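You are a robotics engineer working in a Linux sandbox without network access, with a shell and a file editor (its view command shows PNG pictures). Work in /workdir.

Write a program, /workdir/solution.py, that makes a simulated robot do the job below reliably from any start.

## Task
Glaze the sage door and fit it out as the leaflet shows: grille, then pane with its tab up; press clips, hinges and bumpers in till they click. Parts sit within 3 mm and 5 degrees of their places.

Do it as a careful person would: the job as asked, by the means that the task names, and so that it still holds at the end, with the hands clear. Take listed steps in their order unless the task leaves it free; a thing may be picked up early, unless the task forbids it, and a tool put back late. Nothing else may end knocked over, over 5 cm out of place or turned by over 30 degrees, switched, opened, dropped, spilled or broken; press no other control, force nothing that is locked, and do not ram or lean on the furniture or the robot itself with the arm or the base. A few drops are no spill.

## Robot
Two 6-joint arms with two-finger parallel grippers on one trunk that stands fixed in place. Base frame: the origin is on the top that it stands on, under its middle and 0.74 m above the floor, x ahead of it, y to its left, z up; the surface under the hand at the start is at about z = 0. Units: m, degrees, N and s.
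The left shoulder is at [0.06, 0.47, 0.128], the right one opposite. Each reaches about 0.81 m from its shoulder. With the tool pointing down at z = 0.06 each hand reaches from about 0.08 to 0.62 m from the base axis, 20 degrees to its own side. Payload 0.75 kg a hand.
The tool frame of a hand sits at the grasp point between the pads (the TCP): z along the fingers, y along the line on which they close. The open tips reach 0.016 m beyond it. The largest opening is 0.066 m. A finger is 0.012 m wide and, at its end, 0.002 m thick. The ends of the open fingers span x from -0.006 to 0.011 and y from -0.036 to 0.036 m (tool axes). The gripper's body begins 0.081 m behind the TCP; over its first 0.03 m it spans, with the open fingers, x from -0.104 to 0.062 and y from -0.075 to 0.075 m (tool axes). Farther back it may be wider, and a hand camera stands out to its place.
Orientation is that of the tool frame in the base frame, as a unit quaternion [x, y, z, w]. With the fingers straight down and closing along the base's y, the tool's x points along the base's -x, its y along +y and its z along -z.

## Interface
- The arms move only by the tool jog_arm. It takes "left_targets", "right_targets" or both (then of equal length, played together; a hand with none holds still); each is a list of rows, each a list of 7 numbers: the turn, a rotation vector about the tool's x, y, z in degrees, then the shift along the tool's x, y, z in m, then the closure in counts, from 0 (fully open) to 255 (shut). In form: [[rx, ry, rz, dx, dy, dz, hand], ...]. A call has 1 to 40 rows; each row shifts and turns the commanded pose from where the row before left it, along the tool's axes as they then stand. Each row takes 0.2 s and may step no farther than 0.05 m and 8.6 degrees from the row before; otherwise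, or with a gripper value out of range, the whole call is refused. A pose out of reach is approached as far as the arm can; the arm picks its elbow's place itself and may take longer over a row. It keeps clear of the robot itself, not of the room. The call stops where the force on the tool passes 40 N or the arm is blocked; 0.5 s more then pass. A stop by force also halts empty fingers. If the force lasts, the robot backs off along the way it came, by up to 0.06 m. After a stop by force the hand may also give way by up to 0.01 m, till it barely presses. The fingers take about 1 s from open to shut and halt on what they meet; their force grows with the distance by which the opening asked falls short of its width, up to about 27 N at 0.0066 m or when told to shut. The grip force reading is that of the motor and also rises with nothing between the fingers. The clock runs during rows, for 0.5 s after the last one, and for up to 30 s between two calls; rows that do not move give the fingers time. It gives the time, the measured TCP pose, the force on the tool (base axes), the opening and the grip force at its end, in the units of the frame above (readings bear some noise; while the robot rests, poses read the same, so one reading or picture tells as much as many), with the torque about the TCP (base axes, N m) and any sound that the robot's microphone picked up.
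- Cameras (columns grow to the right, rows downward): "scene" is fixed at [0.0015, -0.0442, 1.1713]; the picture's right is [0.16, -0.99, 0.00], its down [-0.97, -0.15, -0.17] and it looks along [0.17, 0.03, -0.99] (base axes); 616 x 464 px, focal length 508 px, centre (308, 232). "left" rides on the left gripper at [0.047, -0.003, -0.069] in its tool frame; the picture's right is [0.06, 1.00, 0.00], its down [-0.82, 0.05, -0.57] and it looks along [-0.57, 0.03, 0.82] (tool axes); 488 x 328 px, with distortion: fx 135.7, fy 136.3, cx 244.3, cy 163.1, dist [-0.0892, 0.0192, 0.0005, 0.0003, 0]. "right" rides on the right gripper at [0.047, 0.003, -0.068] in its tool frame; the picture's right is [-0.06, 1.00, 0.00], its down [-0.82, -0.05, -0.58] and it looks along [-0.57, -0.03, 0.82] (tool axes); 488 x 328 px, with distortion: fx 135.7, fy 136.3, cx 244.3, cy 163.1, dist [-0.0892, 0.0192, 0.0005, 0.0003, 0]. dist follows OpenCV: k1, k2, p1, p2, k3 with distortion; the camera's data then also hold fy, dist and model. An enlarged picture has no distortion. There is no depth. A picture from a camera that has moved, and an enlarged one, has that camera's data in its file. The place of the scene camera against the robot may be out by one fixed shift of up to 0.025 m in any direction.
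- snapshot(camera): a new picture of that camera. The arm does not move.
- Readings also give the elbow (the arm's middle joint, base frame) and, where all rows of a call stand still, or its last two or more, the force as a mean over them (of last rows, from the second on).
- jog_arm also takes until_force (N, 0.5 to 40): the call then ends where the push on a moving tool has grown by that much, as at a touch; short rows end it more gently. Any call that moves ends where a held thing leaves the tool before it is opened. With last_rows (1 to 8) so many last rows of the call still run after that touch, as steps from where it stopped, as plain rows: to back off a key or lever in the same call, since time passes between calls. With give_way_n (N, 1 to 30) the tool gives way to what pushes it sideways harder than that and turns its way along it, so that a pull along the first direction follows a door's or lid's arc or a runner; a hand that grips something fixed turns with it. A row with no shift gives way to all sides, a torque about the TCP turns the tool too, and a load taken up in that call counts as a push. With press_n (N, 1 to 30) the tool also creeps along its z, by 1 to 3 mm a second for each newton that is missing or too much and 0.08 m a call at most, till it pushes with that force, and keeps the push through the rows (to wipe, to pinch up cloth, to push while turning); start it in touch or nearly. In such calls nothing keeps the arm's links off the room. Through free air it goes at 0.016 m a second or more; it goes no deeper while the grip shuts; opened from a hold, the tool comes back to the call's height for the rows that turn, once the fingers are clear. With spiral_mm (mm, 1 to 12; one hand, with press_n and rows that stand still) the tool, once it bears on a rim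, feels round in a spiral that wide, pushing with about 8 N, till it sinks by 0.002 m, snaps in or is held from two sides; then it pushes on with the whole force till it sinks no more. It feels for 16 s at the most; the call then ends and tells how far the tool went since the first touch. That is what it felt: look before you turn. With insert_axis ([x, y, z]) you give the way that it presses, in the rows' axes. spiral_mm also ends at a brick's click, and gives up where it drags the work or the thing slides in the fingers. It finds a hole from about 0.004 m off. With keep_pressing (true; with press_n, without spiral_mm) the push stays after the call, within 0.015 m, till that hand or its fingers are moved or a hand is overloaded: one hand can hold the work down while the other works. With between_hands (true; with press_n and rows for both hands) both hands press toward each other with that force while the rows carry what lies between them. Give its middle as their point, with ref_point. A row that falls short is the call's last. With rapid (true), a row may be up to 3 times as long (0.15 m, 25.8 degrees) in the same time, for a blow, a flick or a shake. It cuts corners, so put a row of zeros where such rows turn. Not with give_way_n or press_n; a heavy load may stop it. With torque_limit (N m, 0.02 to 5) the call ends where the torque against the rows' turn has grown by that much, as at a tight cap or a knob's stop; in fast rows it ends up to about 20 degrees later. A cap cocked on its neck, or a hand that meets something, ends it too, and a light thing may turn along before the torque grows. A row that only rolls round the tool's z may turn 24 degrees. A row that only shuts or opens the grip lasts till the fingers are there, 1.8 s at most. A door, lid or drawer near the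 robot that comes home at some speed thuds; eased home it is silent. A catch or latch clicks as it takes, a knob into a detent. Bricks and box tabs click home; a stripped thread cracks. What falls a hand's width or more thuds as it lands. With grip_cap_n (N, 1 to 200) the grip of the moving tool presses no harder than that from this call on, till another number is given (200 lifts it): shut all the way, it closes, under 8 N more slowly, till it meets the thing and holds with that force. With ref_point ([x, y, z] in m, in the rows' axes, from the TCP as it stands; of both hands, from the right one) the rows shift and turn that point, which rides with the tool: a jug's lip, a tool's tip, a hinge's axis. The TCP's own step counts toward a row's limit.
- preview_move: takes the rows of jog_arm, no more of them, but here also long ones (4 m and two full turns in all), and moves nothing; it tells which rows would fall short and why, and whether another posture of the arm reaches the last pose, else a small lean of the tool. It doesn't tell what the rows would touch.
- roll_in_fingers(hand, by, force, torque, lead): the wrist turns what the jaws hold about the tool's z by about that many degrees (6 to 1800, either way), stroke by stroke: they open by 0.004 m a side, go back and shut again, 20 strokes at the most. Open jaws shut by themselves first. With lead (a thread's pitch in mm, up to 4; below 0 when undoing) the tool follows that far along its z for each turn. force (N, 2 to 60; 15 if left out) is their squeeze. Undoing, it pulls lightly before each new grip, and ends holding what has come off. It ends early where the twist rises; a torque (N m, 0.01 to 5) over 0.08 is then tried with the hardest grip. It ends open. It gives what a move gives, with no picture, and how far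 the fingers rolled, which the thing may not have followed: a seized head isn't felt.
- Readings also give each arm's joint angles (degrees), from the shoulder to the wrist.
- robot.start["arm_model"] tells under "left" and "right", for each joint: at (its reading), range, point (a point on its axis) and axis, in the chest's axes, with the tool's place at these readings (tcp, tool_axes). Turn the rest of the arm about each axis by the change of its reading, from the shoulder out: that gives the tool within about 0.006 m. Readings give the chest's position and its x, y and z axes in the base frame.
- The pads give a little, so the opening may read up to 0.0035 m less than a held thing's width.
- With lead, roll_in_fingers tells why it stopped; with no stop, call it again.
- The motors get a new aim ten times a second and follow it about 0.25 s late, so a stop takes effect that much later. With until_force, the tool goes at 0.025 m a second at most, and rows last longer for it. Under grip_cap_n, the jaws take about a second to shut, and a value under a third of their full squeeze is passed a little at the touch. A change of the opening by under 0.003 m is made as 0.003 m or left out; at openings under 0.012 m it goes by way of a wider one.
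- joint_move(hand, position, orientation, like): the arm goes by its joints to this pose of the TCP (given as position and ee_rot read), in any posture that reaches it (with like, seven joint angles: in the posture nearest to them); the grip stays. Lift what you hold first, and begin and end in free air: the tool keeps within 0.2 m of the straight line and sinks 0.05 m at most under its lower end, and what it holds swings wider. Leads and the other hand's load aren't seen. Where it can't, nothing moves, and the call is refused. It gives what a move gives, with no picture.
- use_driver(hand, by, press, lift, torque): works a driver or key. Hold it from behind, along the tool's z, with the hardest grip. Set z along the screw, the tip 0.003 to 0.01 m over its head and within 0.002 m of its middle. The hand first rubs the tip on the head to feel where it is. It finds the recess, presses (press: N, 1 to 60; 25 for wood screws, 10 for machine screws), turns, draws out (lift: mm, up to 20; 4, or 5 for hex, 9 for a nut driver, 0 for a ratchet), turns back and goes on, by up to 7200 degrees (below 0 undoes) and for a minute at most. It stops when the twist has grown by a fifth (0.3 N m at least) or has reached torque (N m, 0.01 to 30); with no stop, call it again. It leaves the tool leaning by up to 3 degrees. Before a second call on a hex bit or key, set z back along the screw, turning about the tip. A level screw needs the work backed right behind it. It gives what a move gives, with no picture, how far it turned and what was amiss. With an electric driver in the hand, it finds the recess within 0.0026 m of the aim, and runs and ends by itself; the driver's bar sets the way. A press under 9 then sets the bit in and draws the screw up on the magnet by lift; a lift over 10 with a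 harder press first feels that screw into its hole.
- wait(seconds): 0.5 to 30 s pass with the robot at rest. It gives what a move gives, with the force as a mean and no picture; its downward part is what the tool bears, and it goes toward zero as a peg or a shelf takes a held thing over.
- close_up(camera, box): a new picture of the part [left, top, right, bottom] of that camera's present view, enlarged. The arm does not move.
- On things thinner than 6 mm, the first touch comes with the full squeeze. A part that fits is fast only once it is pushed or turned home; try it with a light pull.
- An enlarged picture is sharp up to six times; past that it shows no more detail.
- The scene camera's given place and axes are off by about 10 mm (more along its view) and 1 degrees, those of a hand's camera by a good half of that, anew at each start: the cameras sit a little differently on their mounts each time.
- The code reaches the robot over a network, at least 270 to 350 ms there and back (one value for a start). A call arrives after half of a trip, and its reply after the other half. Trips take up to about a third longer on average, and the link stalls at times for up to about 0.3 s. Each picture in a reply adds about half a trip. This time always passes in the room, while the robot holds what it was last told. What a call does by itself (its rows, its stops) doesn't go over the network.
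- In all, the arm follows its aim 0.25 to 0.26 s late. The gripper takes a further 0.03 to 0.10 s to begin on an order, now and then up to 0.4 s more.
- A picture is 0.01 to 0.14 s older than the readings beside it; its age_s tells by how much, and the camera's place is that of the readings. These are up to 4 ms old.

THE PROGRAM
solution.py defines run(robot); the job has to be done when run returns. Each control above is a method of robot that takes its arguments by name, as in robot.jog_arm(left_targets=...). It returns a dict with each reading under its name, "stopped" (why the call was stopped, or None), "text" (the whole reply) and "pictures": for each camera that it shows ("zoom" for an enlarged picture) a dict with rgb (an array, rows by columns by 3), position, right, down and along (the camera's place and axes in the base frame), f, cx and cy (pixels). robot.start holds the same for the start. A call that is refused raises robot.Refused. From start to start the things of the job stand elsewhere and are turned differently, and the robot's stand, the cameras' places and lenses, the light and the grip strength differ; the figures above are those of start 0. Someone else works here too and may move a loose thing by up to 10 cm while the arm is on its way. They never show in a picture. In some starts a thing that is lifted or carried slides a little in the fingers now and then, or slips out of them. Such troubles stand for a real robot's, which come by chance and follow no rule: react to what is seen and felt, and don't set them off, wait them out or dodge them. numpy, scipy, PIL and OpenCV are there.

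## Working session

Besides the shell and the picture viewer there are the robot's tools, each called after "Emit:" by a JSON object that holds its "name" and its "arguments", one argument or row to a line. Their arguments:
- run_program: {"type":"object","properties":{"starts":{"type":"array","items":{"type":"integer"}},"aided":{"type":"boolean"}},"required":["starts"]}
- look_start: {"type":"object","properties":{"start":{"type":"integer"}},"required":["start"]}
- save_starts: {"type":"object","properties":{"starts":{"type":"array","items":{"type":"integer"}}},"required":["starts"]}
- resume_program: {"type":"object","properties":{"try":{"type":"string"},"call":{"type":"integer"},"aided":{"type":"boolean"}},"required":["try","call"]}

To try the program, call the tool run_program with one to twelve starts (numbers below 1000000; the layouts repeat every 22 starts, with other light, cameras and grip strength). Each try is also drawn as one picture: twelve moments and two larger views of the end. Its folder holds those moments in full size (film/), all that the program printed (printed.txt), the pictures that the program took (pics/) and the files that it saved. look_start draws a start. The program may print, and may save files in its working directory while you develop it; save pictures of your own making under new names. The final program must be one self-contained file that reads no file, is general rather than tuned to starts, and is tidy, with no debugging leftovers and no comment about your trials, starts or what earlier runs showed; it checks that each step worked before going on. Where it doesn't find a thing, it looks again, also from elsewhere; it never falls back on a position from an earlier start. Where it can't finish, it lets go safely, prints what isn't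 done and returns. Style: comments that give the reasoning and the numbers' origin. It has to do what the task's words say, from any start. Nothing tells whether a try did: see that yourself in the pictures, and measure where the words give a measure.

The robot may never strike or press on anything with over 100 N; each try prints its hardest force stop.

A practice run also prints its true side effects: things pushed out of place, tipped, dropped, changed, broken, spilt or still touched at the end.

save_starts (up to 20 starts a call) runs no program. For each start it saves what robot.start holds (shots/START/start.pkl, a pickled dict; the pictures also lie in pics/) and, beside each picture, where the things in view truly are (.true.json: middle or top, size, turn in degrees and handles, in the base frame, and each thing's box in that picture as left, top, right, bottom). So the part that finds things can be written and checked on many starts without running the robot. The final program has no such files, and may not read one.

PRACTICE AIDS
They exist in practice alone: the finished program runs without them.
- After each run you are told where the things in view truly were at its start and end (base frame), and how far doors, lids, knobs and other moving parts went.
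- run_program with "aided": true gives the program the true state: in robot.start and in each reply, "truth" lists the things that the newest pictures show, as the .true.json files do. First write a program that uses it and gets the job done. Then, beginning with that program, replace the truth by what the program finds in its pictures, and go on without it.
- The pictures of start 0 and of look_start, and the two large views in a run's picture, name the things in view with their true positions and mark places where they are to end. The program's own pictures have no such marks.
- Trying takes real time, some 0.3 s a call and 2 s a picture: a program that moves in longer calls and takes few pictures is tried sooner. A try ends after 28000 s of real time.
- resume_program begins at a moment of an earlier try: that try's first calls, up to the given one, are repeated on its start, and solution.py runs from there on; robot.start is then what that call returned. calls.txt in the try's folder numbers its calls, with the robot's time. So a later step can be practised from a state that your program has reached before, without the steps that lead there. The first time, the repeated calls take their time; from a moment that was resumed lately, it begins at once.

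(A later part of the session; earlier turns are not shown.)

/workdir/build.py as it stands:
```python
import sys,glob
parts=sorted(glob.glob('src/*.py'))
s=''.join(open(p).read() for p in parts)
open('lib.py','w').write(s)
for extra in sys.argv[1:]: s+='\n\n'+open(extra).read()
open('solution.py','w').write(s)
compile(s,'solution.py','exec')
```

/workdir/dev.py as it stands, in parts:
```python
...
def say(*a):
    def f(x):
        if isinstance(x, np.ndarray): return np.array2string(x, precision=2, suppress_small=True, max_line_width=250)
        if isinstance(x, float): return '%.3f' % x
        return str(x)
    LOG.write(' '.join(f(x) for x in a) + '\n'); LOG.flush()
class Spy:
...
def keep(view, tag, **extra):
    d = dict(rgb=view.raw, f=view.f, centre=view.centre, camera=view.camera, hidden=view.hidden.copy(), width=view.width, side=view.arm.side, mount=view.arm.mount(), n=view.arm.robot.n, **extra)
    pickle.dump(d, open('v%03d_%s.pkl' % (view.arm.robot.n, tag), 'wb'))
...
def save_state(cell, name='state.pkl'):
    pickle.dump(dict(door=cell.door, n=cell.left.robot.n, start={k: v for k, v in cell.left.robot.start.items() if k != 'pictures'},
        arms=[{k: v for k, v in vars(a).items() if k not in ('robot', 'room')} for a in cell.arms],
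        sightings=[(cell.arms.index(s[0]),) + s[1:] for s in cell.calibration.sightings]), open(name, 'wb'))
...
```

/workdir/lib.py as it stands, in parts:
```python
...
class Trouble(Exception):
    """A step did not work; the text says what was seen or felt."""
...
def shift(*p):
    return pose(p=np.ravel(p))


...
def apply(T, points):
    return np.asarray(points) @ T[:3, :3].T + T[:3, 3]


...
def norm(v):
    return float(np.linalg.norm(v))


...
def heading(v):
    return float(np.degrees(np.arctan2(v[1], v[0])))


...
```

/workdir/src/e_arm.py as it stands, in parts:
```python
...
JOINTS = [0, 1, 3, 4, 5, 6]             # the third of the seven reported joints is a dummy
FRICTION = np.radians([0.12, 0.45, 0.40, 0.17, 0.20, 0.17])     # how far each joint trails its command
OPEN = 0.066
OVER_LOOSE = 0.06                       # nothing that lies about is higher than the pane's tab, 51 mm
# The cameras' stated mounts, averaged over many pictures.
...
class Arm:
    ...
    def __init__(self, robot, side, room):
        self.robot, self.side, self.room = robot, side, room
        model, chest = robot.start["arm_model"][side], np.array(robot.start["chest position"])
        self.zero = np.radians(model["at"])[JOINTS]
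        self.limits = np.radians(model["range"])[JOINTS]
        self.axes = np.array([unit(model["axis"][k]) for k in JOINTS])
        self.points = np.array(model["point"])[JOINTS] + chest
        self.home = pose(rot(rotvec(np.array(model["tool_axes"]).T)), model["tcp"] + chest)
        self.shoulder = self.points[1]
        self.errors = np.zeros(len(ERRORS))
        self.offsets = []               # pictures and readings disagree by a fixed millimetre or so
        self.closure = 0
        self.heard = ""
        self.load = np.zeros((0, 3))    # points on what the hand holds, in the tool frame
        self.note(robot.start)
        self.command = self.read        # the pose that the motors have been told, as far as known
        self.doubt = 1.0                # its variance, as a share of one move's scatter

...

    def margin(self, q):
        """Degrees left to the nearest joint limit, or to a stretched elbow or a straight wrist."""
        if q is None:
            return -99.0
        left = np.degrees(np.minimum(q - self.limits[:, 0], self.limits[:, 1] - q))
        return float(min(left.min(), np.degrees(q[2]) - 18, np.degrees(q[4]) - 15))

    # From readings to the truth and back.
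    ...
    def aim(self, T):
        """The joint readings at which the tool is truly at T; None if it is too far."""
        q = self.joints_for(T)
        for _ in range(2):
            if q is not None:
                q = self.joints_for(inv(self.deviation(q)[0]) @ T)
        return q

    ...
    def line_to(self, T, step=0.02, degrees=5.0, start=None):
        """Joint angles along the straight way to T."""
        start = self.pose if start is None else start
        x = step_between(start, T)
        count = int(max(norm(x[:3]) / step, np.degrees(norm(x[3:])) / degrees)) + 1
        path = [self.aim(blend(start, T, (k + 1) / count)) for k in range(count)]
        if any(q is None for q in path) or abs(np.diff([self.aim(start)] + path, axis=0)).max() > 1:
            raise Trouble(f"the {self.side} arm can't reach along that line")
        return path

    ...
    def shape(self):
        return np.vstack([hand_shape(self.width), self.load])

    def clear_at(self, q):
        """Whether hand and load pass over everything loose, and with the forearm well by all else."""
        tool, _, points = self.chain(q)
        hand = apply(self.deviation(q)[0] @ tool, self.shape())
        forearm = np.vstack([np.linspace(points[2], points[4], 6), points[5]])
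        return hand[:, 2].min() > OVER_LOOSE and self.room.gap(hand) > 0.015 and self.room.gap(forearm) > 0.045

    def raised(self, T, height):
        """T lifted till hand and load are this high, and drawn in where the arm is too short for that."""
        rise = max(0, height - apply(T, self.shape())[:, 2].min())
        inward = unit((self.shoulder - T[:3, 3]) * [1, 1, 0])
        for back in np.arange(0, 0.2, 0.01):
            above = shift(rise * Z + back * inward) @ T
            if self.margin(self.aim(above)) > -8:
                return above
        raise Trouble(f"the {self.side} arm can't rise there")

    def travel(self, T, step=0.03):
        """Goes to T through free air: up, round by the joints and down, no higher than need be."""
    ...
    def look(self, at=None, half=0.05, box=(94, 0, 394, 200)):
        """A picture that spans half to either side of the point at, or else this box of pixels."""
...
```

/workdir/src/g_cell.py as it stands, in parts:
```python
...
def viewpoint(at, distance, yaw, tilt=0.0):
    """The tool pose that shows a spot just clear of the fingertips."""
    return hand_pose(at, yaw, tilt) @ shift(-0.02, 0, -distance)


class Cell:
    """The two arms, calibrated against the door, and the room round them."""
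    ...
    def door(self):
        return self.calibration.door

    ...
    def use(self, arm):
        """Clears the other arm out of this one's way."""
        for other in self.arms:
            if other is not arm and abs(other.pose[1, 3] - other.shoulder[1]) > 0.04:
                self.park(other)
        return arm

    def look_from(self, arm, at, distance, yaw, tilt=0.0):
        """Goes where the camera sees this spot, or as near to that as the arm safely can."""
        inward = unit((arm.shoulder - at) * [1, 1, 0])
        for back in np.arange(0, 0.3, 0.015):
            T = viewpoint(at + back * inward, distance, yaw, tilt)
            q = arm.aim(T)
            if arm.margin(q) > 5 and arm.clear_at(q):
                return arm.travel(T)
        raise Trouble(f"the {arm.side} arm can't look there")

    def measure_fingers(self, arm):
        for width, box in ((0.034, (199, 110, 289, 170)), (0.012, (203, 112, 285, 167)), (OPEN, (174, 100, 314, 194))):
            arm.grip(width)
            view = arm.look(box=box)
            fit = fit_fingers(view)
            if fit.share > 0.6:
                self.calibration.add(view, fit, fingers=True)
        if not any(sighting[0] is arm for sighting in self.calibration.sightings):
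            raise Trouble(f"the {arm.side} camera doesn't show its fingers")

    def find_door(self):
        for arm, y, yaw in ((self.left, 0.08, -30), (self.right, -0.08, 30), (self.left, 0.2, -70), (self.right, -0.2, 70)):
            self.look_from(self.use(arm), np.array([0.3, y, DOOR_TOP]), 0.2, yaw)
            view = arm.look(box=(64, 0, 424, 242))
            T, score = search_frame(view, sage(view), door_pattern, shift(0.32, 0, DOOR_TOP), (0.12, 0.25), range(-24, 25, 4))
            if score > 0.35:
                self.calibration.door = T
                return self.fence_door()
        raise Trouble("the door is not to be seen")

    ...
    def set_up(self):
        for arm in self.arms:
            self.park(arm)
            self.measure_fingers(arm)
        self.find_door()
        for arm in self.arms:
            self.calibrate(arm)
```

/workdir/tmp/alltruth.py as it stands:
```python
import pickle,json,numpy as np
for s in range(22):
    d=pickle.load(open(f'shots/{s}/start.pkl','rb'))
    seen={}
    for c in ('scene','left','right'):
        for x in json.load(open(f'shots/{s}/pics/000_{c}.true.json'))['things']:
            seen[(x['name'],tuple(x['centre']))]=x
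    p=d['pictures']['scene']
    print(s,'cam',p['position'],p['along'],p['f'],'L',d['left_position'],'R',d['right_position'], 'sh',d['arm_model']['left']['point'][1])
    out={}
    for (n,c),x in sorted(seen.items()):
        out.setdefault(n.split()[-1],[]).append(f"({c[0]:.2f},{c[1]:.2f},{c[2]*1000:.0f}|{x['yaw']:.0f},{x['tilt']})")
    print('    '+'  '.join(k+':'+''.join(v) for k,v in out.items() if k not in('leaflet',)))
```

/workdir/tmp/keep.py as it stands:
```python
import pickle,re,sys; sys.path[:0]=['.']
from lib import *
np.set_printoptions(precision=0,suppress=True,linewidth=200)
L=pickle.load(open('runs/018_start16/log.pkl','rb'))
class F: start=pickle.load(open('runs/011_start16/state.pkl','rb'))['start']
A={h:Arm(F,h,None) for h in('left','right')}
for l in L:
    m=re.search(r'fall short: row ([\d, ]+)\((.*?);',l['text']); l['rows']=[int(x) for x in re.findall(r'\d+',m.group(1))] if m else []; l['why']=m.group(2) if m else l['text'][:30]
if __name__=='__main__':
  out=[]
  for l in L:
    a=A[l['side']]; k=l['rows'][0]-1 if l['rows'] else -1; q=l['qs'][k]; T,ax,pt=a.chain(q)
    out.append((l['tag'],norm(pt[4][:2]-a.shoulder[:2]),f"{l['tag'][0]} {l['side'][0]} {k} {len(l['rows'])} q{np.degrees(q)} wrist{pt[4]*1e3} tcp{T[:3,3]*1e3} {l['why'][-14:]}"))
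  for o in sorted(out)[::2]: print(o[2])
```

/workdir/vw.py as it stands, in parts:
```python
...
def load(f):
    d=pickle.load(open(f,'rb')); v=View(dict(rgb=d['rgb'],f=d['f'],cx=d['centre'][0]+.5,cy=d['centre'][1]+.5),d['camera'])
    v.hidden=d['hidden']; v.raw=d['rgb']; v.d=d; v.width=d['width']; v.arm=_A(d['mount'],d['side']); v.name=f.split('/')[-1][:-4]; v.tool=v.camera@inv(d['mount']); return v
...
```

```bash
cd /workdir && cat exp5.py && python3 tmp/keep.py | head -70; python3 tmp/alltruth.py | head -60; nproc; free -g
```

```text
import re
def run(robot):
    robot=Spy(robot); log=[]
    try:
        cell=load_state(robot,'/workdir/runs/011_start16/state.pkl')
        rng=np.random.default_rng(0)
        def probe(a,qs,tag):
            P=[a.read]+[a.chain(q)[0] for q in qs]; rows=[]
            for A,b in zip(P,P[1:]): x=step_between(A,b); rows.append([*np.degrees(x[3:]).tolist(),*x[:3].tolist(),0])
            try: t=robot.preview_move(**{a.side+'_targets':rows})['text']
            except robot.Refused as e: t='REFUSED '+str(e)
            log.append(dict(side=a.side,qs=qs,text=t,tag=tag))
        n=0
        while n<130:
            a=cell.arms[n%4>0]; own=np.sign(a.shoulder[1])
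            tilt=rng.choice([0,0,0,rng.uniform(-40,55)]); yaw=rng.uniform(-150,150)
            if n<100:
                r=rng.uniform(.2,.58); T=hand_pose(a.shoulder*[1,1,0]+[r,0,rng.choice([.005,.02,.06,.12,.2])],yaw,tilt); q=a.joints_for(T)
                if a.margin(q)<3: continue
                probe(a,[q+np.radians([-own*w,0,0,0,0,0]) for w in np.r_[0,20,40,np.linspace(50,122,37)]],'waist')
            else:
                z=rng.choice([.005,.02,.06,.12,.2]); qs=[a.joints_for(hand_pose(a.shoulder*[1,1,0]+[r,0,z],yaw,tilt)) for r in np.linspace(.35,.08,28)]
                qs=[q for q in qs if a.margin(q)>0]
                if len(qs)<15: continue
                probe(a,qs,'radius')
            n+=1
    except Exception: say(traceback.format_exc()); print(traceback.format_exc()[-600:])
    pickle.dump(log,open('log.pkl','wb'))
r r 21 7 q[ 27. -67. 167. -21.  58.  46.] wrist[  99. -450.  249.] tcp[ 195. -469.   75.] e robot's body
r r -1 0 q[   2.  -56.  132.   -0.  103. -116.] wrist[ 138. -467.  416.] tcp[ 138. -467.  216.] ow is in reach
r l 27 1 q[  3. -57. 148.  -0.  89. -90.] wrist[140. 467. 336.] tcp[140. 467. 136.] e robot's body
r l -1 0 q[ -2. -55. 132.   0. 103.  38.] wrist[143. 472. 416.] tcp[143. 472. 216.] ow is in reach
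r r -1 0 q[  1. -56. 148.  -0.  88. -25.] wrist[ 143. -468.  336.] tcp[ 143. -468.  136.] ow is in reach
r r 19 9 q[-12. -39. 164.  15.  40. -42.] wrist[ 160. -491.  226.] tcp[ 219. -470.   36.] e robot's body
r r 22 6 q[  1. -38. 153.  -0.  66. -33.] wrist[ 193. -468.  276.] tcp[ 193. -468.   76.] e robot's body
r r 22 6 q[ -0. -28. 160.   0.  48.   5.] wrist[ 194. -470.  221.] tcp[ 194. -470.   21.] e robot's body
r r 19 9 q[-10. -30. 158.  11.  46. -58.] wrist[ 194. -493.  233.] tcp[ 221. -469.   36.] e robot's body
r r 21 7 q[   1.  -37.  152.   -0.   65. -101.] wrist[ 199. -466.  276.] tcp[ 199. -466.   76.] e robot's body
r l 21 7 q[  1. -36. 152.  -0.  64. -47.] wrist[202. 467. 276.] tcp[202. 468.  76.] e robot's body
r r 21 7 q[  1. -29. 157.  -0.  52. -23.] wrist[ 203. -469.  236.] tcp[ 203. -469.   36.] e robot's body
r l 19 9 q[ -1. -22. 156.   0.  46. 141.] wrist[217. 472. 221.] tcp[217. 472.  21.] e robot's body
r r 19 9 q[  1. -24. 154.  -0.  51. -58.] wrist[ 222. -467.  236.] tcp[ 222. -467.   36.] e robot's body
r r 20 8 q[ 37. -23. 150. -25.  71. -45.] wrist[ 201. -363.  247.] tcp[ 209. -459.   72.] e robot's body
w r 26 14 q[ 78. -27. 153.  38.  37. -72.] wrist[  93. -315.  246.] tcp[  37. -227.   75.] e robot's body
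w l 5 35 q[ -67.    6.  154.  142.   36. -165.] wrist[136. 645. 139.] tcp[258. 747.  17.] e robot's body
w r 16 24 q[ 77. -30. 120.  -0.  90. -94.] wrist[ 105. -274.  416.] tcp[ 105. -274.  216.] e robot's body
w r 16 24 q[ 78. -24. 132.  -3.  72.  83.] wrist[ 106. -256.  335.] tcp[ 116. -257.  136.] e robot's body
w r 17 23 q[  79.   -9.  144.   -0.   45. -102.] wrist[ 103. -249.  221.] tcp[ 103. -249.   21.] e robot's body
w r 17 23 q[ 78. -13. 135.  -0.  58. -12.] wrist[ 111. -229.  276.] tcp[ 111. -229.   76.] e robot's body
w r 17 23 q[  79.  -11.  133.   -0.   58. -104.] wrist[ 110. -220.  276.] tcp[ 110. -220.   76.] e robot's body
w r 17 23 q[  79.   -3.  137.   -0.   46. -133.] wrist[ 112. -216.  221.] tcp[ 112. -216.   21.] e robot's body
w r 17 23 q[ 78. -15. 124.   0.  71.   1.] wrist[ 115. -210.  336.] tcp[ 115. -210.  136.] e robot's body
w r 17 23 q[ 79.  -1. 135.  -0.  46. -68.] wrist[ 113. -207.  221.] tcp[ 113. -207.   21.] e robot's body
w r 17 23 q[  79.   -3.  133.   -0.   49. -133.] wrist[ 114. -202.  236.] tcp[ 114. -202.   36.] e robot's body
w r 17 23 q[  79.   -1.  131.   -0.   50. -116.] wrist[ 116. -191.  236.] tcp[ 116. -191.   36.] e robot's body
w r 16 24 q[ 77. -13. 106.  -0.  87. -85.] wrist[ 127. -186.  416.] tcp[ 127. -186.  216.] e robot's body
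w l 8 32 q[-66.   4. 129.   9.  54.  40.] wrist[183. 744. 217.] tcp[195. 713.  20.] e robot's body
w r 24 16 q[ 78.  -5. 118.  27.  61. -82.] wrist[ 123. -168.  317.] tcp[  51. -124.  136.] e robot's body
w l 11 29 q[ -65.   -5.  114.   -0.   71. -108.] wrist[192. 759. 336.] tcp[192. 759. 136.] e robot's body
w r 11 29 q[ 79.  -0. 117. -13.  97. -19.] wrist[ 123. -149.  292.] tcp[ 144. -265.  131.] e robot's body
w r 17 23 q[ 78.   7. 121.  -0.  52. -28.] wrist[ 127. -145.  236.] tcp[ 127. -145.   36.] e robot's body
w r 17 23 q[ 77.  -5.  98.   0.  86. 146.] wrist[ 132. -144.  415.] tcp[ 132. -142.  216.] e robot's body
w r 17 23 q[ 78.   1. 107.   0.  72. 123.] wrist[ 135. -130.  336.] tcp[ 135. -130.  136.] e robot's body
w r 17 23 q[ 77.   7. 112.   0.  61.  63.] wrist[ 138. -120.  276.] tcp[ 138. -120.   76.] e robot's body
w l 11 29 q[-66.   3. 104.  -0.  73.  -4.] wrist[208. 803. 336.] tcp[208. 803. 136.] e robot's body
w r 17 23 q[ 78.  12. 113.  -0.  55.  -6.] wrist[ 136. -112.  236.] tcp[ 136. -112.   36.] e robot's body
w r 17 23 q[ 78.  14. 111.  -0.  56. -63.] wrist[ 135. -101.  236.] tcp[ 135. -101.   36.] e robot's body
w l 11 29 q[-66.   4.  87.  -0.  89. -32.] wrist[217. 817. 416.] tcp[216. 817. 216.] e robot's body
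w r 17 23 q[ 78.  18. 107.  -0.  55. -77.] wrist[139. -82. 221.] tcp[139. -82.  21.] e robot's body
w r 13 27 q[  78.   17.  101.  -24.   49. -115.] wrist[142. -67. 256.] tcp[213. -30.  73.] e robot's body
w l 11 29 q[-66.  16.  99.  -0.  65. -83.] wrist[231. 845. 276.] tcp[231. 845.  76.] e robot's body
w r 18 22 q[ 79.  21. 102.   2.  56. 121.] wrist[140. -62. 220.] tcp[136. -58.  21.] e robot's body
w r 17 23 q[ 78.  22. 101.   0.  57.  76.] wrist[151. -61. 221.] tcp[151. -61.  21.] e robot's body
w r 17 23 q[78. 18. 95.  0. 67. 23.] wrist[150. -53. 276.] tcp[150. -53.  76.] e robot's body
w l 17 23 q[-67.  20.  88. -19. 104. 150.] wrist[236. 878. 293.] tcp[136. 807. 135.] e robot's body
w r 17 23 q[ 78.  27.  93.  -0.  60. -51.] wrist[151. -31. 221.] tcp[151. -31.  21.] e robot's body
w r 17 23 q[78. 27. 90.  0. 63. 97.] wrist[158. -25. 236.] tcp[158. -25.  36.] e robot's body
w r 17 23 q[ 78.  26.  83.   0.  71. 138.] wrist[160. -13. 276.] tcp[160. -13.  76.] e robot's body
w r 17 23 q[ 78.  25.  72.  -0.  83. -43.] wrist[157.  -1. 336.] tcp[157.  -2. 136.] e robot's body
w r 17 23 q[  78.   26.   55.   -0.   98. -127.] wrist[158.   2. 416.] tcp[158.   2. 216.] e robot's body
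w l 11 29 q[-66.  30.  76.   0.  74. 123.] wrist[256. 918. 276.] tcp[256. 918.  76.] e robot's body
w r 17 23 q[78. 32. 72. -0. 76. -9.] wrist[164.  21. 276.] tcp[164.  21.  76.] e robot's body
w r 17 23 q[  78.   37.   75.   -0.   68. -114.] wrist[162.  27. 221.] tcp[162.  27.  21.] e robot's body
w r 17 23 q[  78.   35.   40.   -0.  105. -117.] wrist[163.  31. 416.] tcp[163.  31. 216.] e robot's body
w r 17 23 q[ 78.  37.  38.  -0. 106. -55.] wrist[164.  34. 416.] tcp[164.  34. 216.] e robot's body
w r 17 23 q[  78.   35.   67.   -0.   78. -145.] wrist[165.  34. 276.] tcp[165.  35.  76.] e robot's body
w l 11 29 q[-66.  41.  68.   0.  71.  73.] wrist[270. 951. 221.] tcp[270. 951.  21.] e robot's body
w r 17 23 q[78. 41. 65.  0. 74. 69.] wrist[173.  47. 236.] tcp[173.  47.  36.] e robot's body
w r 17 23 q[ 78.  44.  39.  -0.  96. -46.] wrist[172.  68. 336.] tcp[172.  68. 136.] e robot's body
w l 11 29 q[-66.  48.  55.   0.  78.  38.] wrist[284. 978. 221.] tcp[284. 978.  21.] e robot's body
w l 11 29 q[-66.  46.  47.  -0.  87. -17.] wrist[288. 979. 276.] tcp[288. 979.  76.] e robot's body
w r 17 23 q[  78.   53.   23.   -0.  104. -128.] wrist[175.  84. 336.] tcp[175.  84. 136.] e robot's body
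w r 17 23 q[78. 53. 35.  0. 93.  3.] wrist[180.  92. 276.] tcp[180.  92.  76.] e robot's body
0 cam [ 0.0015 -0.0442  1.1713] [ 0.1687  0.0269 -0.9853] 507.6 L [0.2865, 0.0289, 0.2428] R [0.3593, -0.3044, 0.2444] sh [0.06, 0.47, 0.0]
    pane:(0.47,0.50,36|-13,0)  board:(0.32,-0.33,14|-90,0)  clip:(0.14,-0.34,9|-29,0)(0.28,-0.51,9|-132,0)(0.36,-0.33,18|125,0)(0.41,-0.21,9|-149,0)  grille:(0.43,0.33,25|-13,0)  hinge:(0.12,-0.24,14|-55,21)(0.29,-0.41,23|-46,21)  door:(0.34,-0.01,40|-90,0)  bumper:(0.18,-0.08,6|175,92)(0.25,-0.23,15|175,92)
1 cam [-0.2724  0.1701  1.4616] [ 0.3849 -0.0693 -0.9204] 630.2 L [0.2887, 0.0126, 0.2425] R [0.3664, -0.4031, 0.2685] sh [0.06, 0.47, 0.0]
    pane:(0.37,0.59,36|-6,0)  board:(0.36,-0.28,14|-104,0)  clip:(0.13,0.04,9|65,0)(0.13,-0.33,9|-148,0)(0.23,-0.25,18|79,0)(0.36,-0.22,18|61,0)  grille:(0.35,0.41,25|-6,0)  hinge:(0.13,-0.06,14|51,21)(0.44,-0.23,23|160,21)  door:(0.34,0.10,40|-90,0)  bumper:(0.30,-0.34,15|-27,92)(0.38,-0.38,15|-3,92)
2 cam [ 0.2107 -0.9128  0.4693] [ 0.1325  0.8873 -0.4417] 499.9 L [0.2846, 0.0464, 0.2629] R [0.3524, -0.3293, 0.271] sh [0.06, 0.47, 0.0]
    pane:(0.31,0.49,36|-6,0)  board:(0.32,-0.34,14|-90,0)  clip:(0.12,-0.06,9|164,0)(0.13,-0.28,9|-139,0)(0.26,-0.28,18|104,0)(0.46,-0.41,9|-5,0)  grille:(0.29,0.31,25|-6,0)  rest:(0.30,0.40,11|-96,0)  hinge:(0.25,-0.41,23|-3,21)(0.36,-0.27,23|152,21)  door:(0.34,-0.01,40|-90,0)  bumper:(0.33,-0.50,6|-93,92)(0.37,0.01,18|40,92)
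3 cam [0.0161 0.104  1.2061] [ 0.2285 -0.1088 -0.9674] 496.5 L [0.3961, 0.4694, 0.2397] R [0.4223, -0.3497, 0.2444] sh [0.06, 0.47, 0.0]
    pane:(0.35,0.59,36|11,0)  board:(0.32,-0.24,14|-90,0)  clip:(0.14,-0.25,9|-102,0)(0.20,-0.41,9|45,0)(0.36,-0.12,9|51,180)(0.42,-0.27,18|60,0)  grille:(0.38,0.42,25|11,0)  rest:(0.37,0.50,11|-79,0)  hinge:(0.15,-0.16,15|88,23)(0.33,-0.32,23|-117,21)  door:(0.34,0.10,40|-90,0)  bumper:(0.53,-0.38,6|17,92)
4 cam [-0.127   0.2418  1.1885] [ 0.2754 -0.1264 -0.953 ] 484.0 L [0.3337, 0.1138, 0.2667] R [0.3359, -0.1072, 0.243] sh [0.06, 0.47, 0.0]
    pane:(0.32,0.66,36|-1,0)  board:(0.27,-0.19,14|-90,0)  clip:(0.08,-0.06,9|-137,0)(0.08,-0.12,9|170,0)(0.09,-0.23,9|-116,0)(0.18,-0.20,18|108,0)  grille:(0.32,0.48,25|-1,0)  hinge:(0.22,-0.41,14|134,21)(0.47,-0.14,14|6,21)  door:(0.28,0.14,40|-90,0)
5 cam [-0.0969  0.3829  1.1299] [ 0.2819 -0.2225 -0.9333] 471.7 L [0.3398, 0.0934, 0.2428] R [0.2822, -0.2126, 0.3167] sh [0.06, 0.47, 0.0]
    pane:(0.28,0.61,36|25,0)  board:(0.32,-0.26,14|-84,0)  clip:(0.12,-0.20,9|65,0)(0.13,-0.32,9|31,0)(0.13,-0.27,9|83,0)(0.14,-0.05,9|48,0)  grille:(0.35,0.45,25|25,0)  hinge:(0.26,-0.38,16|-86,29)(0.47,-0.18,15|-141,25)  door:(0.34,0.10,40|-90,0)  bumper:(0.10,-0.12,6|-162,92)(0.31,-0.35,15|89,92)
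6 cam [ 0.1186 -0.287   1.1032] [ 0.1728  0.2258 -0.9587] 490.7 L [0.3964, 0.4697, 0.2967] R [0.3086, -0.2816, 0.3025] sh [0.06, 0.47, 0.0]
    pane:(0.33,0.50,36|6,0)  board:(0.32,-0.34,14|-90,0)  clip:(0.14,-0.34,9|26,0)(0.23,-0.48,9|-80,0)(0.30,-0.24,18|-14,0)(0.35,-0.46,9|113,0)  grille:(0.35,0.32,25|6,0)  rest:(0.34,0.41,11|-84,0)  hinge:(0.10,-0.17,14|-163,21)(0.45,-0.35,16|105,11)  door:(0.34,-0.01,40|-90,0)  bumper:(0.03,-0.22,6|123,92)
7 cam [-0.011   0.0756  1.1866] [ 0.1428  0.0209 -0.9895] 503.0 L [0.2868, 0.0303, 0.2429] R [0.2974, -0.2941, 0.2927] sh [0.06, 0.47, 0.0]
    pane:(0.35,0.60,36|16,0)  board:(0.32,-0.24,14|-90,0)  clip:(0.13,-0.28,9|54,0)(0.16,-0.35,9|-158,0)(0.35,-0.26,18|165,0)(0.46,-0.13,9|9,0)  grille:(0.40,0.43,25|16,0)  hinge:(0.16,-0.15,16|-133,11)(0.44,-0.28,23|101,8)  door:(0.34,0.10,40|-90,0)  bumper:(0.20,-0.05,18|142,92)(0.35,-0.40,6|-128,92)
8 cam [-0.1912 -1.127   0.9368] [ 0.2946  0.7139 -0.6353] 637.4 L [0.3953, 0.4697, 0.203] R [0.2911, -0.3389, 0.3647] sh [0.06, 0.47, 0.0]
    pane:(0.29,0.39,36|-18,0)  board:(0.32,-0.44,14|-90,0)  clip:(0.12,-0.15,9|-121,0)(0.19,-0.32,9|-21,0)(0.22,-0.60,9|30,0)(0.31,-0.56,9|113,0)  grille:(0.24,0.22,25|-18,0)  rest:(0.26,0.30,11|-108,0)  hinge:(0.03,-0.29,14|54,21)(0.39,-0.48,23|-178,21)  door:(0.34,-0.10,40|-90,0)  bumper:(0.23,-0.36,15|170,92)(0.48,-0.48,6|15,92)
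9 cam [-0.3075 -0.6397  0.4829] [ 0.6917  0.6118 -0.3838] 600.8 L [0.3961, 0.4696, 0.279] R [0.31, -0.2808, 0.2844] sh [0.06, 0.47, 0.0]
    pane:(0.37,0.56,36|-18,0)  board:(0.32,-0.29,14|-90,0)  clip:(0.15,-0.16,9|-123,0)(0.16,-0.20,9|61,0)(0.30,-0.41,9|23,0)(0.46,-0.23,9|-4,0)  grille:(0.32,0.40,25|-18,0)  rest:(0.35,0.48,11|-108,0)  hinge:(0.37,-0.40,16|0,11)(0.48,-0.36,14|-76,21)  door:(0.34,0.04,40|-90,0)  bumper:(0.06,-0.17,6|-53,92)(0.31,-0.24,16|-70,92)
10 cam [-0.0126  0.169   1.1471] [ 0.302  -0.1935 -0.9335] 489.3 L [0.3003, 0.4699, 0.3251] R [0.2799, -0.419, 0.341] sh [0.06, 0.47, 0.0]
    pane:(0.36,0.38,36|-9,0)  board:(0.32,-0.44,14|-90,0)  clip:(0.13,-0.19,9|-26,0)(0.30,-0.37,18|13,0)(0.34,-0.51,18|38,0)(0.42,-0.56,9|-115,0)  grille:(0.33,0.21,25|-9,0)  rest:(0.35,0.30,11|-99,0)  hinge:(0.26,-0.62,14|25,21)(0.45,-0.41,25|40,18)  door:(0.34,-0.10,40|-90,0)  bumper:(0.17,-0.61,6|-18,92)
11 cam [0.0319 0.1655 1.2561] [ 0.213  -0.0728 -0.9743] 537.7 L [0.3162, 0.1566, 0.2435] R [0.3344, -0.1107, 0.243] sh [0.06, 0.47, 0.0]
    pane:(0.28,0.58,36|25,0)  board:(0.32,-0.24,14|-90,0)  clip:(0.18,-0.37,9|110,0)(0.25,-0.34,18|-70,0)(0.30,-0.37,9|-28,0)(0.30,-0.12,13|62,154)  grille:(0.36,0.42,25|25,0)  rest:(0.32,0.50,11|-65,0)  hinge:(0.03,-0.17,14|40,21)(0.35,-0.24,23|50,21)  door:(0.34,0.10,40|-90,0)  bumper:(0.28,0.13,18|-90,92)(0.47,-0.38,6|-154,92)
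12 cam [-0.0904  0.0468  1.1608] [ 0.3176 -0.0067 -0.9482] 563.3 L [0.396, 0.4693, 0.263] R [0.318, -0.3083, 0.2687] sh [0.06, 0.47, 0.0]
    pane:(0.33,0.48,36|-1,0)  board:(0.33,-0.36,14|-99,0)  clip:(0.11,-0.21,9|-5,0)(0.22,-0.27,18|174,0)(0.27,-0.24,9|54,0)(0.36,-0.28,18|2,0)  grille:(0.33,0.31,25|-1,0)  rest:(0.33,0.40,11|-91,0)  hinge:(0.40,-0.51,17|-171,26)(0.47,-0.29,20|-107,31)  door:(0.28,-0.01,40|-90,0)  bumper:(0.22,-0.40,15|149,92)(0.29,-0.45,15|-65,92)
13 cam [-0.288  -0.936   1.4969] [ 0.3372  0.5278 -0.7795] 637.4 L [0.3466, 0.0647, 0.2421] R [0.3058, -0.1757, 0.2433] sh [0.06, 0.47, 0.0]
    pane:(0.37,0.53,36|-3,0)  board:(0.34,-0.34,14|-70,0)  clip:(0.14,-0.08,9|-180,0)(0.15,-0.26,9|143,0)(0.15,-0.20,9|47,0)(0.49,-0.33,9|87,0)  grille:(0.36,0.36,25|-3,0)  rest:(0.37,0.44,11|-93,0)  hinge:(0.32,-0.39,23|46,21)(0.42,-0.25,27|61,0)  door:(0.34,0.04,40|-90,0)  bumper:(0.27,-0.23,7|44,92)
14 cam [-0.1518  0.0528  1.0831] [ 0.4124 -0.0237 -0.9107] 477.7 L [0.2886, 0.0153, 0.2424] R [0.3377, -0.3156, 0.245] sh [0.06, 0.47, 0.0]
    pane:(0.38,0.53,36|5,0)  board:(0.34,-0.32,14|-97,0)  clip:(0.24,-0.19,9|53,0)(0.35,-0.32,18|125,0)(0.36,-0.40,18|-58,0)(0.45,-0.20,12|-161,94)  grille:(0.39,0.36,25|5,0)  hinge:(0.05,-0.31,14|-100,21)(0.16,-0.07,14|6,22)  door:(0.34,0.04,40|-90,0)  bumper:(0.08,-0.16,6|152,92)(0.39,-0.33,15|71,92)
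15 cam [-0.4959 -0.5618  0.5715] [ 0.7561  0.4956 -0.4275] 565.5 L [0.328, 0.1291, 0.2433] R [0.3155, -0.1578, 0.2434] sh [0.06, 0.47, 0.0]
    pane:(0.36,0.59,36|2,0)  board:(0.39,-0.27,14|-96,0)  clip:(0.12,-0.12,9|53,0)(0.14,0.07,9|-174,180)(0.21,-0.40,9|-71,0)(0.34,-0.34,18|-63,0)  grille:(0.37,0.42,25|2,0)  rest:(0.36,0.50,11|-88,0)  hinge:(0.12,-0.23,14|-35,21)(0.43,-0.41,16|146,25)  door:(0.34,0.10,40|-90,0)  bumper:(0.11,-0.01,6|-102,92)(0.36,-0.20,15|134,92)
16 cam [-0.3363 -0.4352  0.8122] [ 0.5637  0.4659 -0.682 ] 637.4 L [0.3205, 0.1471, 0.2436] R [0.3049, -0.1772, 0.2442] sh [0.06, 0.47, 0.0]
    pane:(0.41,0.59,36|7,0)  board:(0.35,-0.26,14|-80,0)  clip:(0.14,0.01,9|99,0)(0.14,0.05,9|-94,0)(0.36,-0.15,9|-3,0)(0.44,-0.12,9|74,180)  grille:(0.43,0.42,25|7,0)  rest:(0.42,0.50,11|-83,0)  hinge:(0.19,-0.27,15|128,24)(0.48,-0.30,23|168,21)  door:(0.34,0.10,40|-90,0)  bumper:(0.32,0.05,18|-29,92)(0.42,-0.35,15|-157,92)
17 cam [ 0.1406 -0.8385  0.4562] [ 0.1283  0.8808 -0.4557] 487.0 L [0.3224, 0.1436, 0.2432] R [0.3369, -0.1018, 0.2433] sh [0.06, 0.47, 0.0]
    pane:(0.29,0.59,36|5,0)  board:(0.39,-0.24,14|-91,0)  clip:(0.14,0.13,9|97,180)(0.21,-0.36,9|180,0)(0.39,-0.26,18|-160,0)(0.41,-0.16,18|-130,0)  grille:(0.31,0.41,25|5,0)  rest:(0.30,0.50,11|-85,0)  hinge:(0.15,-0.25,14|108,21)(0.52,-0.29,22|54,7)  door:(0.34,0.10,40|-90,0)  bumper:(0.10,-0.17,6|124,92)(0.15,-0.02,6|-92,92)
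18 cam [-0.0793  0.3     1.4788] [ 0.2861 -0.1285 -0.9496] 637.4 L [0.3091, 0.1718, 0.2763] R [0.3409, -0.0911, 0.2428] sh [0.06, 0.47, 0.0]
    pane:(0.42,0.65,36|-8,0)  board:(0.31,-0.20,14|-89,0)  clip:(0.29,-0.26,18|172,0)(0.30,-0.30,18|178,0)(0.30,-0.35,9|42,0)(0.46,-0.09,9|142,180)  grille:(0.40,0.47,25|-8,0)  hinge:(0.28,-0.10,23|86,21)(0.38,-0.22,23|-174,21)  door:(0.34,0.14,40|-90,0)  bumper:(0.07,0.05,6|162,92)(0.30,-0.20,15|-103,92)
19 cam [-0.1308  0.1398  1.5243] [ 0.2678 -0.106  -0.9576] 637.4 L [0.2839, 0.0495, 0.2674] R [0.3942, -0.2796, 0.244] sh [0.06, 0.47, 0.0]
    pane:(0.32,0.53,36|-4,0)  board:(0.27,-0.29,14|-90,0)  clip:(0.10,-0.16,9|166,0)(0.11,-0.22,9|46,0)(0.18,-0.21,17|148,41)(0.42,-0.35,9|102,0)  grille:(0.31,0.35,25|-4,0)  hinge:(0.27,-0.47,14|131,21)(0.39,-0.19,16|93,11)  door:(0.28,0.04,40|-90,0)  bumper:(0.09,0.13,6|113,92)
20 cam [-0.3542 -1.2359  0.6243] [ 0.4254  0.8121 -0.3994] 637.4 L [0.397, 0.471, 0.2992] R [0.2857, -0.3672, 0.3043] sh [0.06, 0.47, 0.0]
    pane:(0.38,0.41,36|-4,0)  board:(0.32,-0.44,14|-90,0)  clip:(0.15,-0.58,9|84,0)(0.42,-0.32,9|-5,180)(0.46,-0.47,9|0,0)(0.47,-0.42,9|-41,0)  grille:(0.36,0.23,25|-4,0)  rest:(0.37,0.32,11|-94,0)  hinge:(0.05,-0.17,14|97,21)(0.30,-0.47,23|144,21)  door:(0.34,-0.10,40|-90,0)  bumper:(0.23,-0.59,6|79,92)(0.34,-0.20,18|125,92)
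21 cam [-0.4013 -0.5457  0.5895] [ 0.6585  0.578  -0.482 ] 624.8 L [0.3279, 0.1295, 0.2432] R [0.3091, -0.1704, 0.2438] sh [0.06, 0.47, 0.0]
    pane:(0.32,0.60,36|7,0)  board:(0.32,-0.24,14|-90,0)  clip:(0.13,-0.09,9|87,180)(0.14,-0.14,9|-141,0)(0.17,-0.33,9|75,0)(0.41,-0.26,18|47,0)  grille:(0.34,0.42,25|7,0)  rest:(0.33,0.51,11|-83,0)  hinge:(0.29,-0.37,14|106,21)(0.38,-0.12,15|89,22)  door:(0.34,0.10,40|-90,0)  bumper:(0.17,-0.17,8|178,180)(0.23,-0.28,15|-109,92)
2
               total        used        free      shared  buff/cache   available
Mem:               3           0           3           0           0           3
Swap:              0           0           0
```

View /workdir/start0/pics/000_scene.png

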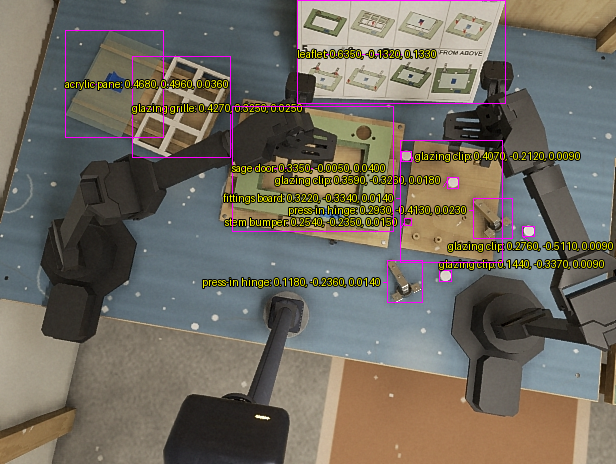

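```bash
cd /workdir && ls runs/012_start16/*.pkl | wc -l && python3 vw.py 'runs/012_start16/v*.pkl' 6 0.62 && python3 - <<'E'
import pickle,numpy as np
S=pickle.load(open('/workdir/runs/011_start16/state.pkl','rb'))
print(S['start']['arm_model']['right']['range'])
E
cat shots/16/pics/*scene*.true.json | head -c 1500; ls shots/16 shots/16/pics; ls runs/014_start16 | head -50
```

```text
33
[[-175.0, 175.0], [-104.0, 70.0], [0.0, 0.0], [2.0, 178.0], [-175.0, 175.0], [-105.0, 126.0], [-175.0, 175.0]]
{"time_s": 0.0, "things": [{"name": "glazing grille", "centre": [0.431, 0.416, 0.025], "size": [0.234, 0.144, 0.008], "yaw": 7.0, "tilt": 0, "foot_top_z": [0.021, 0.029], "box": [164, 101, 285, 178]}, {"name": "acrylic pane", "centre": [0.408, 0.59, 0.036], "size": [0.234, 0.144, 0.03], "yaw": 7.0, "tilt": 0, "foot_top_z": [0.021, 0.051], "box": [101, 82, 221, 151]}, {"name": "glazing clip", "centre": [0.138, 0.009, 0.009], "size": [0.024, 0.024, 0.018], "yaw": 99.0, "tilt": 0, "foot_top_z": [0.0, 0.018], "box": [277, 310, 292, 325]}, {"name": "glazing clip", "centre": [0.362, -0.146, 0.009], "size": [0.024, 0.024, 0.018], "yaw": -3.0, "tilt": 0, "foot_top_z": [0.0, 0.018], "box": [435, 274, 450, 288]}, {"name": "glazing clip", "centre": [0.139, 0.048, 0.009], "size": [0.024, 0.024, 0.018], "yaw": -94.0, "tilt": 0, "foot_top_z": [0.0, 0.018], "box": [259, 298, 274, 313]}, {"name": "glazing clip", "centre": [0.439, -0.123, 0.009], "size": [0.024, 0.024, 0.018], "yaw": 74.0, "tilt": 180, "foot_top_z": [0.0, 0.018], "box": [446, 246, 460, 259]}, {"name": "press-in hinge", "centre": [0.194, -0.267, 0.015], "size": [0.066, 0.085, 0.035], "yaw": 128.0, "tilt": 24, "foot_top_z": [-0.022, 0.053], "box": [430, 356, 478, 418]}, {"name": "press-in hinge", "centre": [0.481, -0.299, 0.023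], "size": [0.066, 0.085, 0.035], "yaw": 168.0, "tilt": 21, "foot_top_z": [-0.009, 0.054], "box": [530, 251, 588, 300]}, {"name": "stem bumper", "centre": [0.423, -0.349, 0.015], "size": [0.013, 0.013, 0.shots/16:
pics
start.pkl

shots/16/pics:
000_left.json
000_left.png
000_left.true.json
000_right.json
000_right.png
000_right.true.json
000_scene.json
000_scene.png
000_scene.true.json
calls.txt
film
film.png
log.txt
mycalls.txt
pics
printed.txt
solution.py
state.pkl
v062_grille1.pkl
v064_grille2.pkl
v071_grille3.pkl
v073_grille4.pkl
v074_grille5.pkl
v084_grille6.pkl
v088_grille7.pkl
v090_pane1.pkl
v092_pane2.pkl
v101_pane3.pkl
v103_pane4.pkl
v104_pane5.pkl
v114_pane6.pkl
v118_pane7.pkl
v121_clip1.pkl
v123_clip2.pkl
v130_clip3.pkl
v132_clip4.pkl
v133_clip5.pkl
v146_clip7.pkl
```

View /workdir/tmp/a.png

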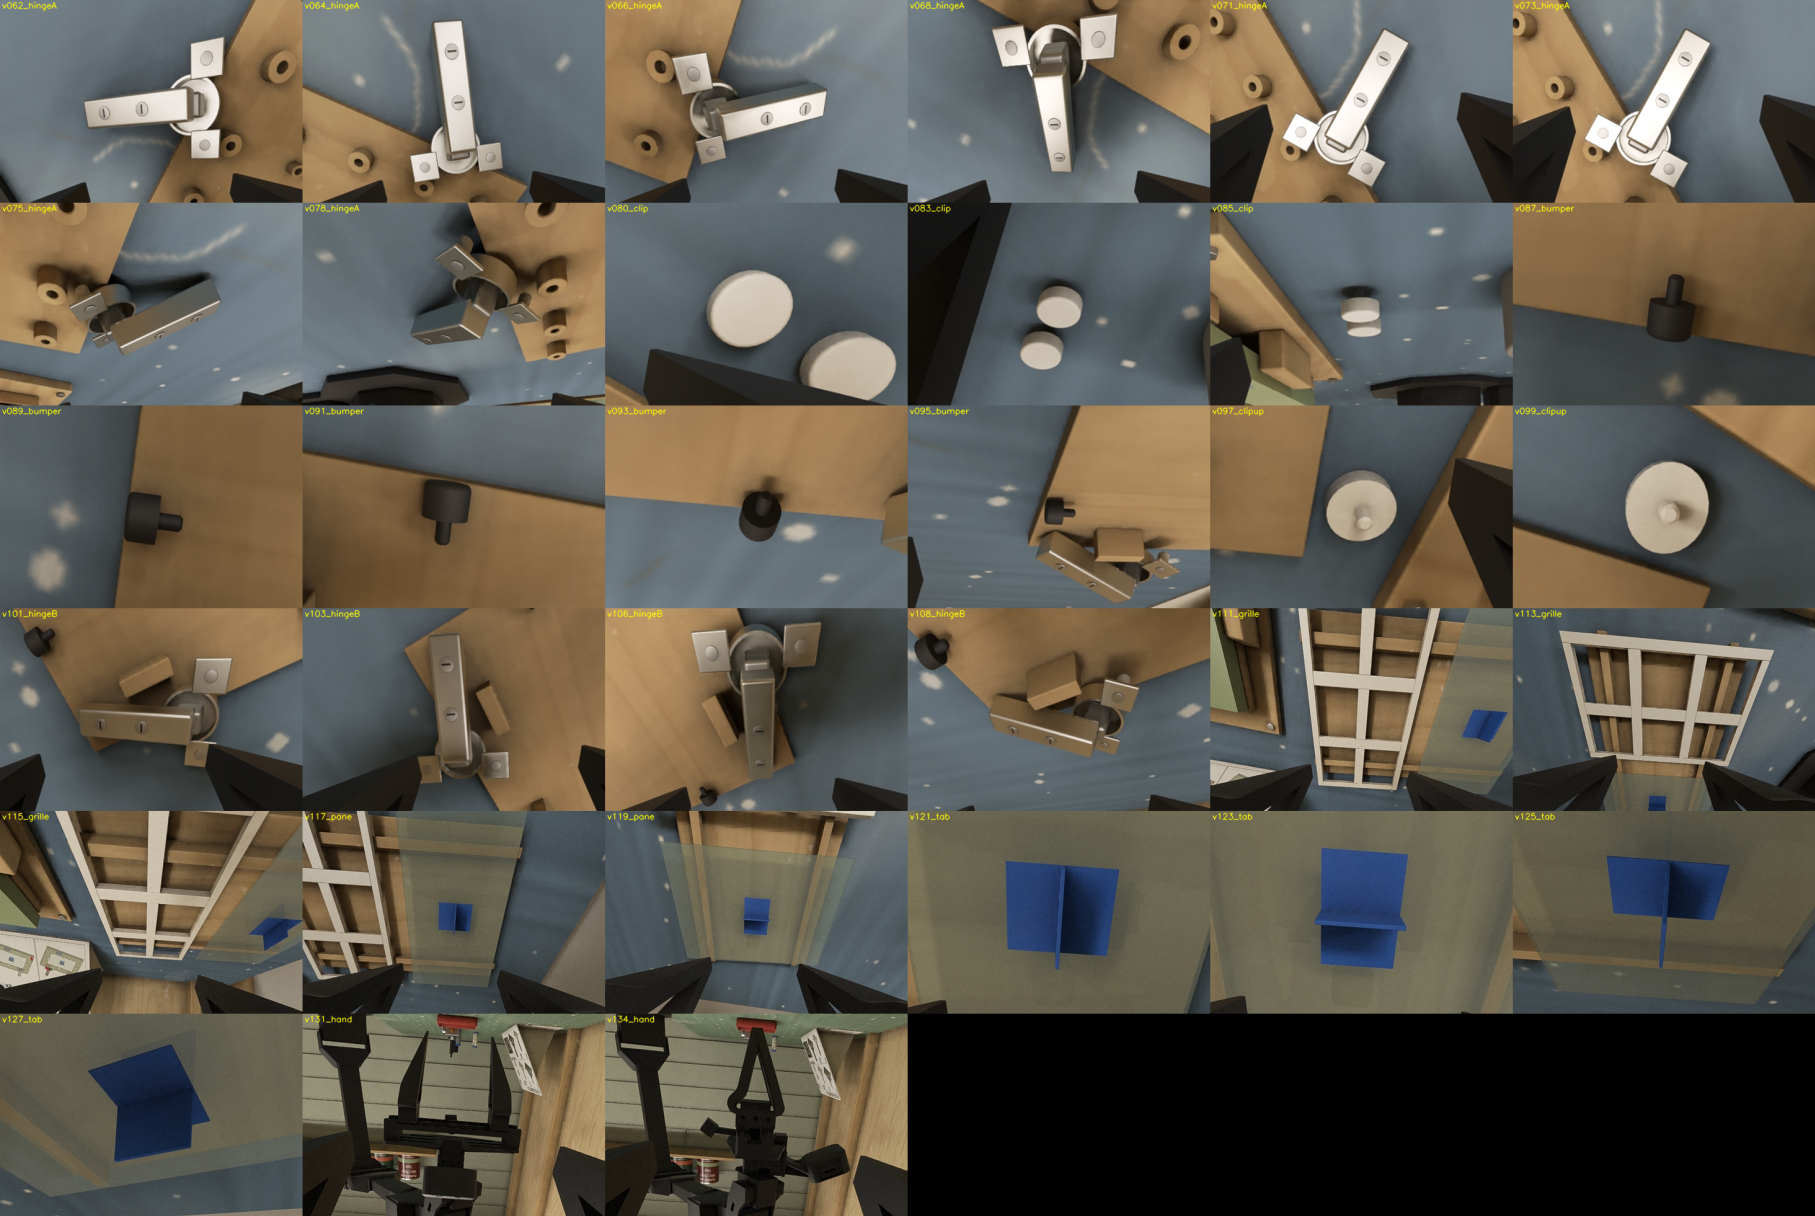

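```bash
cd /workdir && df -h . | tail -1 && du -sh runs && python3 - <<'E'
import re
p='src/e_arm.py'; s=open(p).read()
s=s.replace("""OPEN = 0.066
""","""# The robot keeps clear of its own body: preview_move refuses a waist outside these angles
# (above 0 is toward the other arm) and an elbow folded further than this.
WAIST, ELBOW = np.radians([-64, 76.5]), np.radians(149)
OPEN = 0.066
""")
s=s.replace("""        self.limits = np.radians(model["range"])[JOINTS]
""","""        self.limits = np.radians(model["range"])[JOINTS]
        self.limits[0], self.limits[2, 1] = WAIST, ELBOW
""")
s=s.replace('''    def margin(self, q):
        """Degrees left to the nearest joint limit, or to a stretched elbow or a straight wrist."""
        if q is None:
            return -99.0
        left = np.degrees(np.minimum(q - self.limits[:, 0], self.limits[:, 1] - q))
        return float(min(left.min(), np.degrees(q[2]) - 18, np.degrees(q[4]) - 15))
''','''    def margin(self, q):
        """Degrees left to the nearest joint limit, or to a nearly stretched elbow or straight wrist."""
        if q is None:
            return -99.0
        left = np.degrees(np.minimum(q - self.limits[:, 0], self.limits[:, 1] - q))
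        return float(min(left.min(), np.degrees(q[2]) - 14, np.degrees(q[4]) - 12))
''')
s=s.replace("""        if any(q is None for q in path) or abs(np.diff([self.aim(start)] + path, axis=0)).max() > 1:
""","""        if min(map(self.margin, path)) < -2 or abs(np.diff([self.aim(start)] + path, axis=0)).max() > 1:
""")
s=s.replace("""        for back in np.arange(0, 0.2, 0.01):
            above = shift(rise * Z + back * inward) @ T
            if self.margin(self.aim(above)) > -8:
""","""        for back in np.arange(0, 0.2, 0.01):
            above = shift(rise * Z + back * inward) @ T
            if self.margin(self.aim(above)) > -1:
""")
s=s.replace("""        rise = max(0, height - apply(T, self.shape())[:, 2].min())
""","""        rise = height - apply(T, self.shape())[:, 2].min()
        if rise <= 0:
            return T
""")
open(p,'w').write(s)
p='src/g_cell.py'; s=open(p).read()
a=s.index("    def look_from"); b=s.index("    def measure_fingers")
s=s[:a]+'''    def look_from(self, arm, at, distance, yaw=None, tilt=0.0):
        """Goes where the camera sees this spot, as near to this yaw and tilt as the arm safely can."""
        yaw = heading(at - arm.shoulder) if yaw is None else yaw
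        changes = [(a, b) for a in range(-180, 180, 20) for b in range(-40, 41, 10)]
        for a, b in sorted(changes, key=lambda change: abs(change[0]) / 5 + abs(change[1])):
            T = viewpoint(at, distance, yaw + a, tilt + b)
            q = arm.aim(T)
            if arm.margin(q) > 3 and arm.clear_at(q):
                return self.use(arm).travel(T)
        raise Trouble(f"the {arm.side} arm can't look there")

'''+s[b:]
s=s.replace("self.look_from(self.use(arm), ","self.look_from(arm, ")
open(p,'w').write(s)
E
cat > exp6.py <<'E'
def run(robot):
    robot=Spy(robot)
    try:
        things={}
        def learn(t):
            for k in (t.values() if isinstance(t,dict) else [t]):
                for th in (k['things'] if isinstance(k,dict) and 'things' in k else k if isinstance(k,list) else []):
                    if isinstance(th,dict) and 'name' in th: things.setdefault((th['name'],)+tuple(np.round(th.get('centre',th.get('top',[0]))[:2],2)),th)
        say('truth type',str(robot.start.get('truth'))[:300])
        learn(robot.start['truth'])
        cell=Cell(robot); cell.set_up(); save_state(cell); say('saved at',robot.n)
        R,L=cell.right,cell.left; d=cell.door[:3,3]
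        st=[(L,x,y) for x,y in ((.35,.58),(.35,.42),(.35,.27),(.10,.12))]+[(L,d[0],d[1]+.06)]+[(R,d[0],d[1]-.06),(R,.10,-.06),(R,.10,-.25),(R,.28,-.24),(R,.46,-.08),(R,.46,-.24),(R,.46,-.42),(R,.28,-.42),(R,.46,-.6),(R,.28,-.6),(R,.12,-.64)]
        for a,x,y in st:
            try:
                at=np.array([x,y,.01]); cell.look_from(a,at,.27,None,-5); v=a.look(at,.125); learn(robot.truth); keep(v,'survey',at=at)
            except Trouble as e: say('survey',x,y,e)
        seen=[]
        for k,th in sorted(things.items(),key=lambda kv:kv[0][2] if len(kv[0])>2 else 0):
            kind=[n for n in ('clip','bumper','hinge','grille','pane') if n in k[0]]
            if not kind or 'centre' not in th: continue
            at=np.array(th['centre'])
            if any(norm(at-s)<.008 for s in seen): continue
            seen.append(at); a=L if at[1]>0.02 else R; kind=kind[0]
            for j,(dist,dy) in enumerate(((.09,0),(.06,80))):
                try:
                    cell.look_from(a,at,dist+(.04 if kind=='pane' else 0),heading(at-a.shoulder)+dy); v=a.look(at,dict(clip=.03,bumper=.03,hinge=.06,grille=.14,pane=.14)[kind]); keep(v,f'{kind}{len(seen)}{"ab"[j]}',truth=th)
                except Trouble as e: say(kind,at,e)
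        pickle.dump(dict(things=list(things.values()),door=cell.door),open('things.pkl','wb'))
    except Exception: say(traceback.format_exc()); print(traceback.format_exc()[-600:])
E
python3 build.py dev.py exp6.py
```

```text
/dev/vda        252G  1.8G   80G   3% /
328M	runs
```

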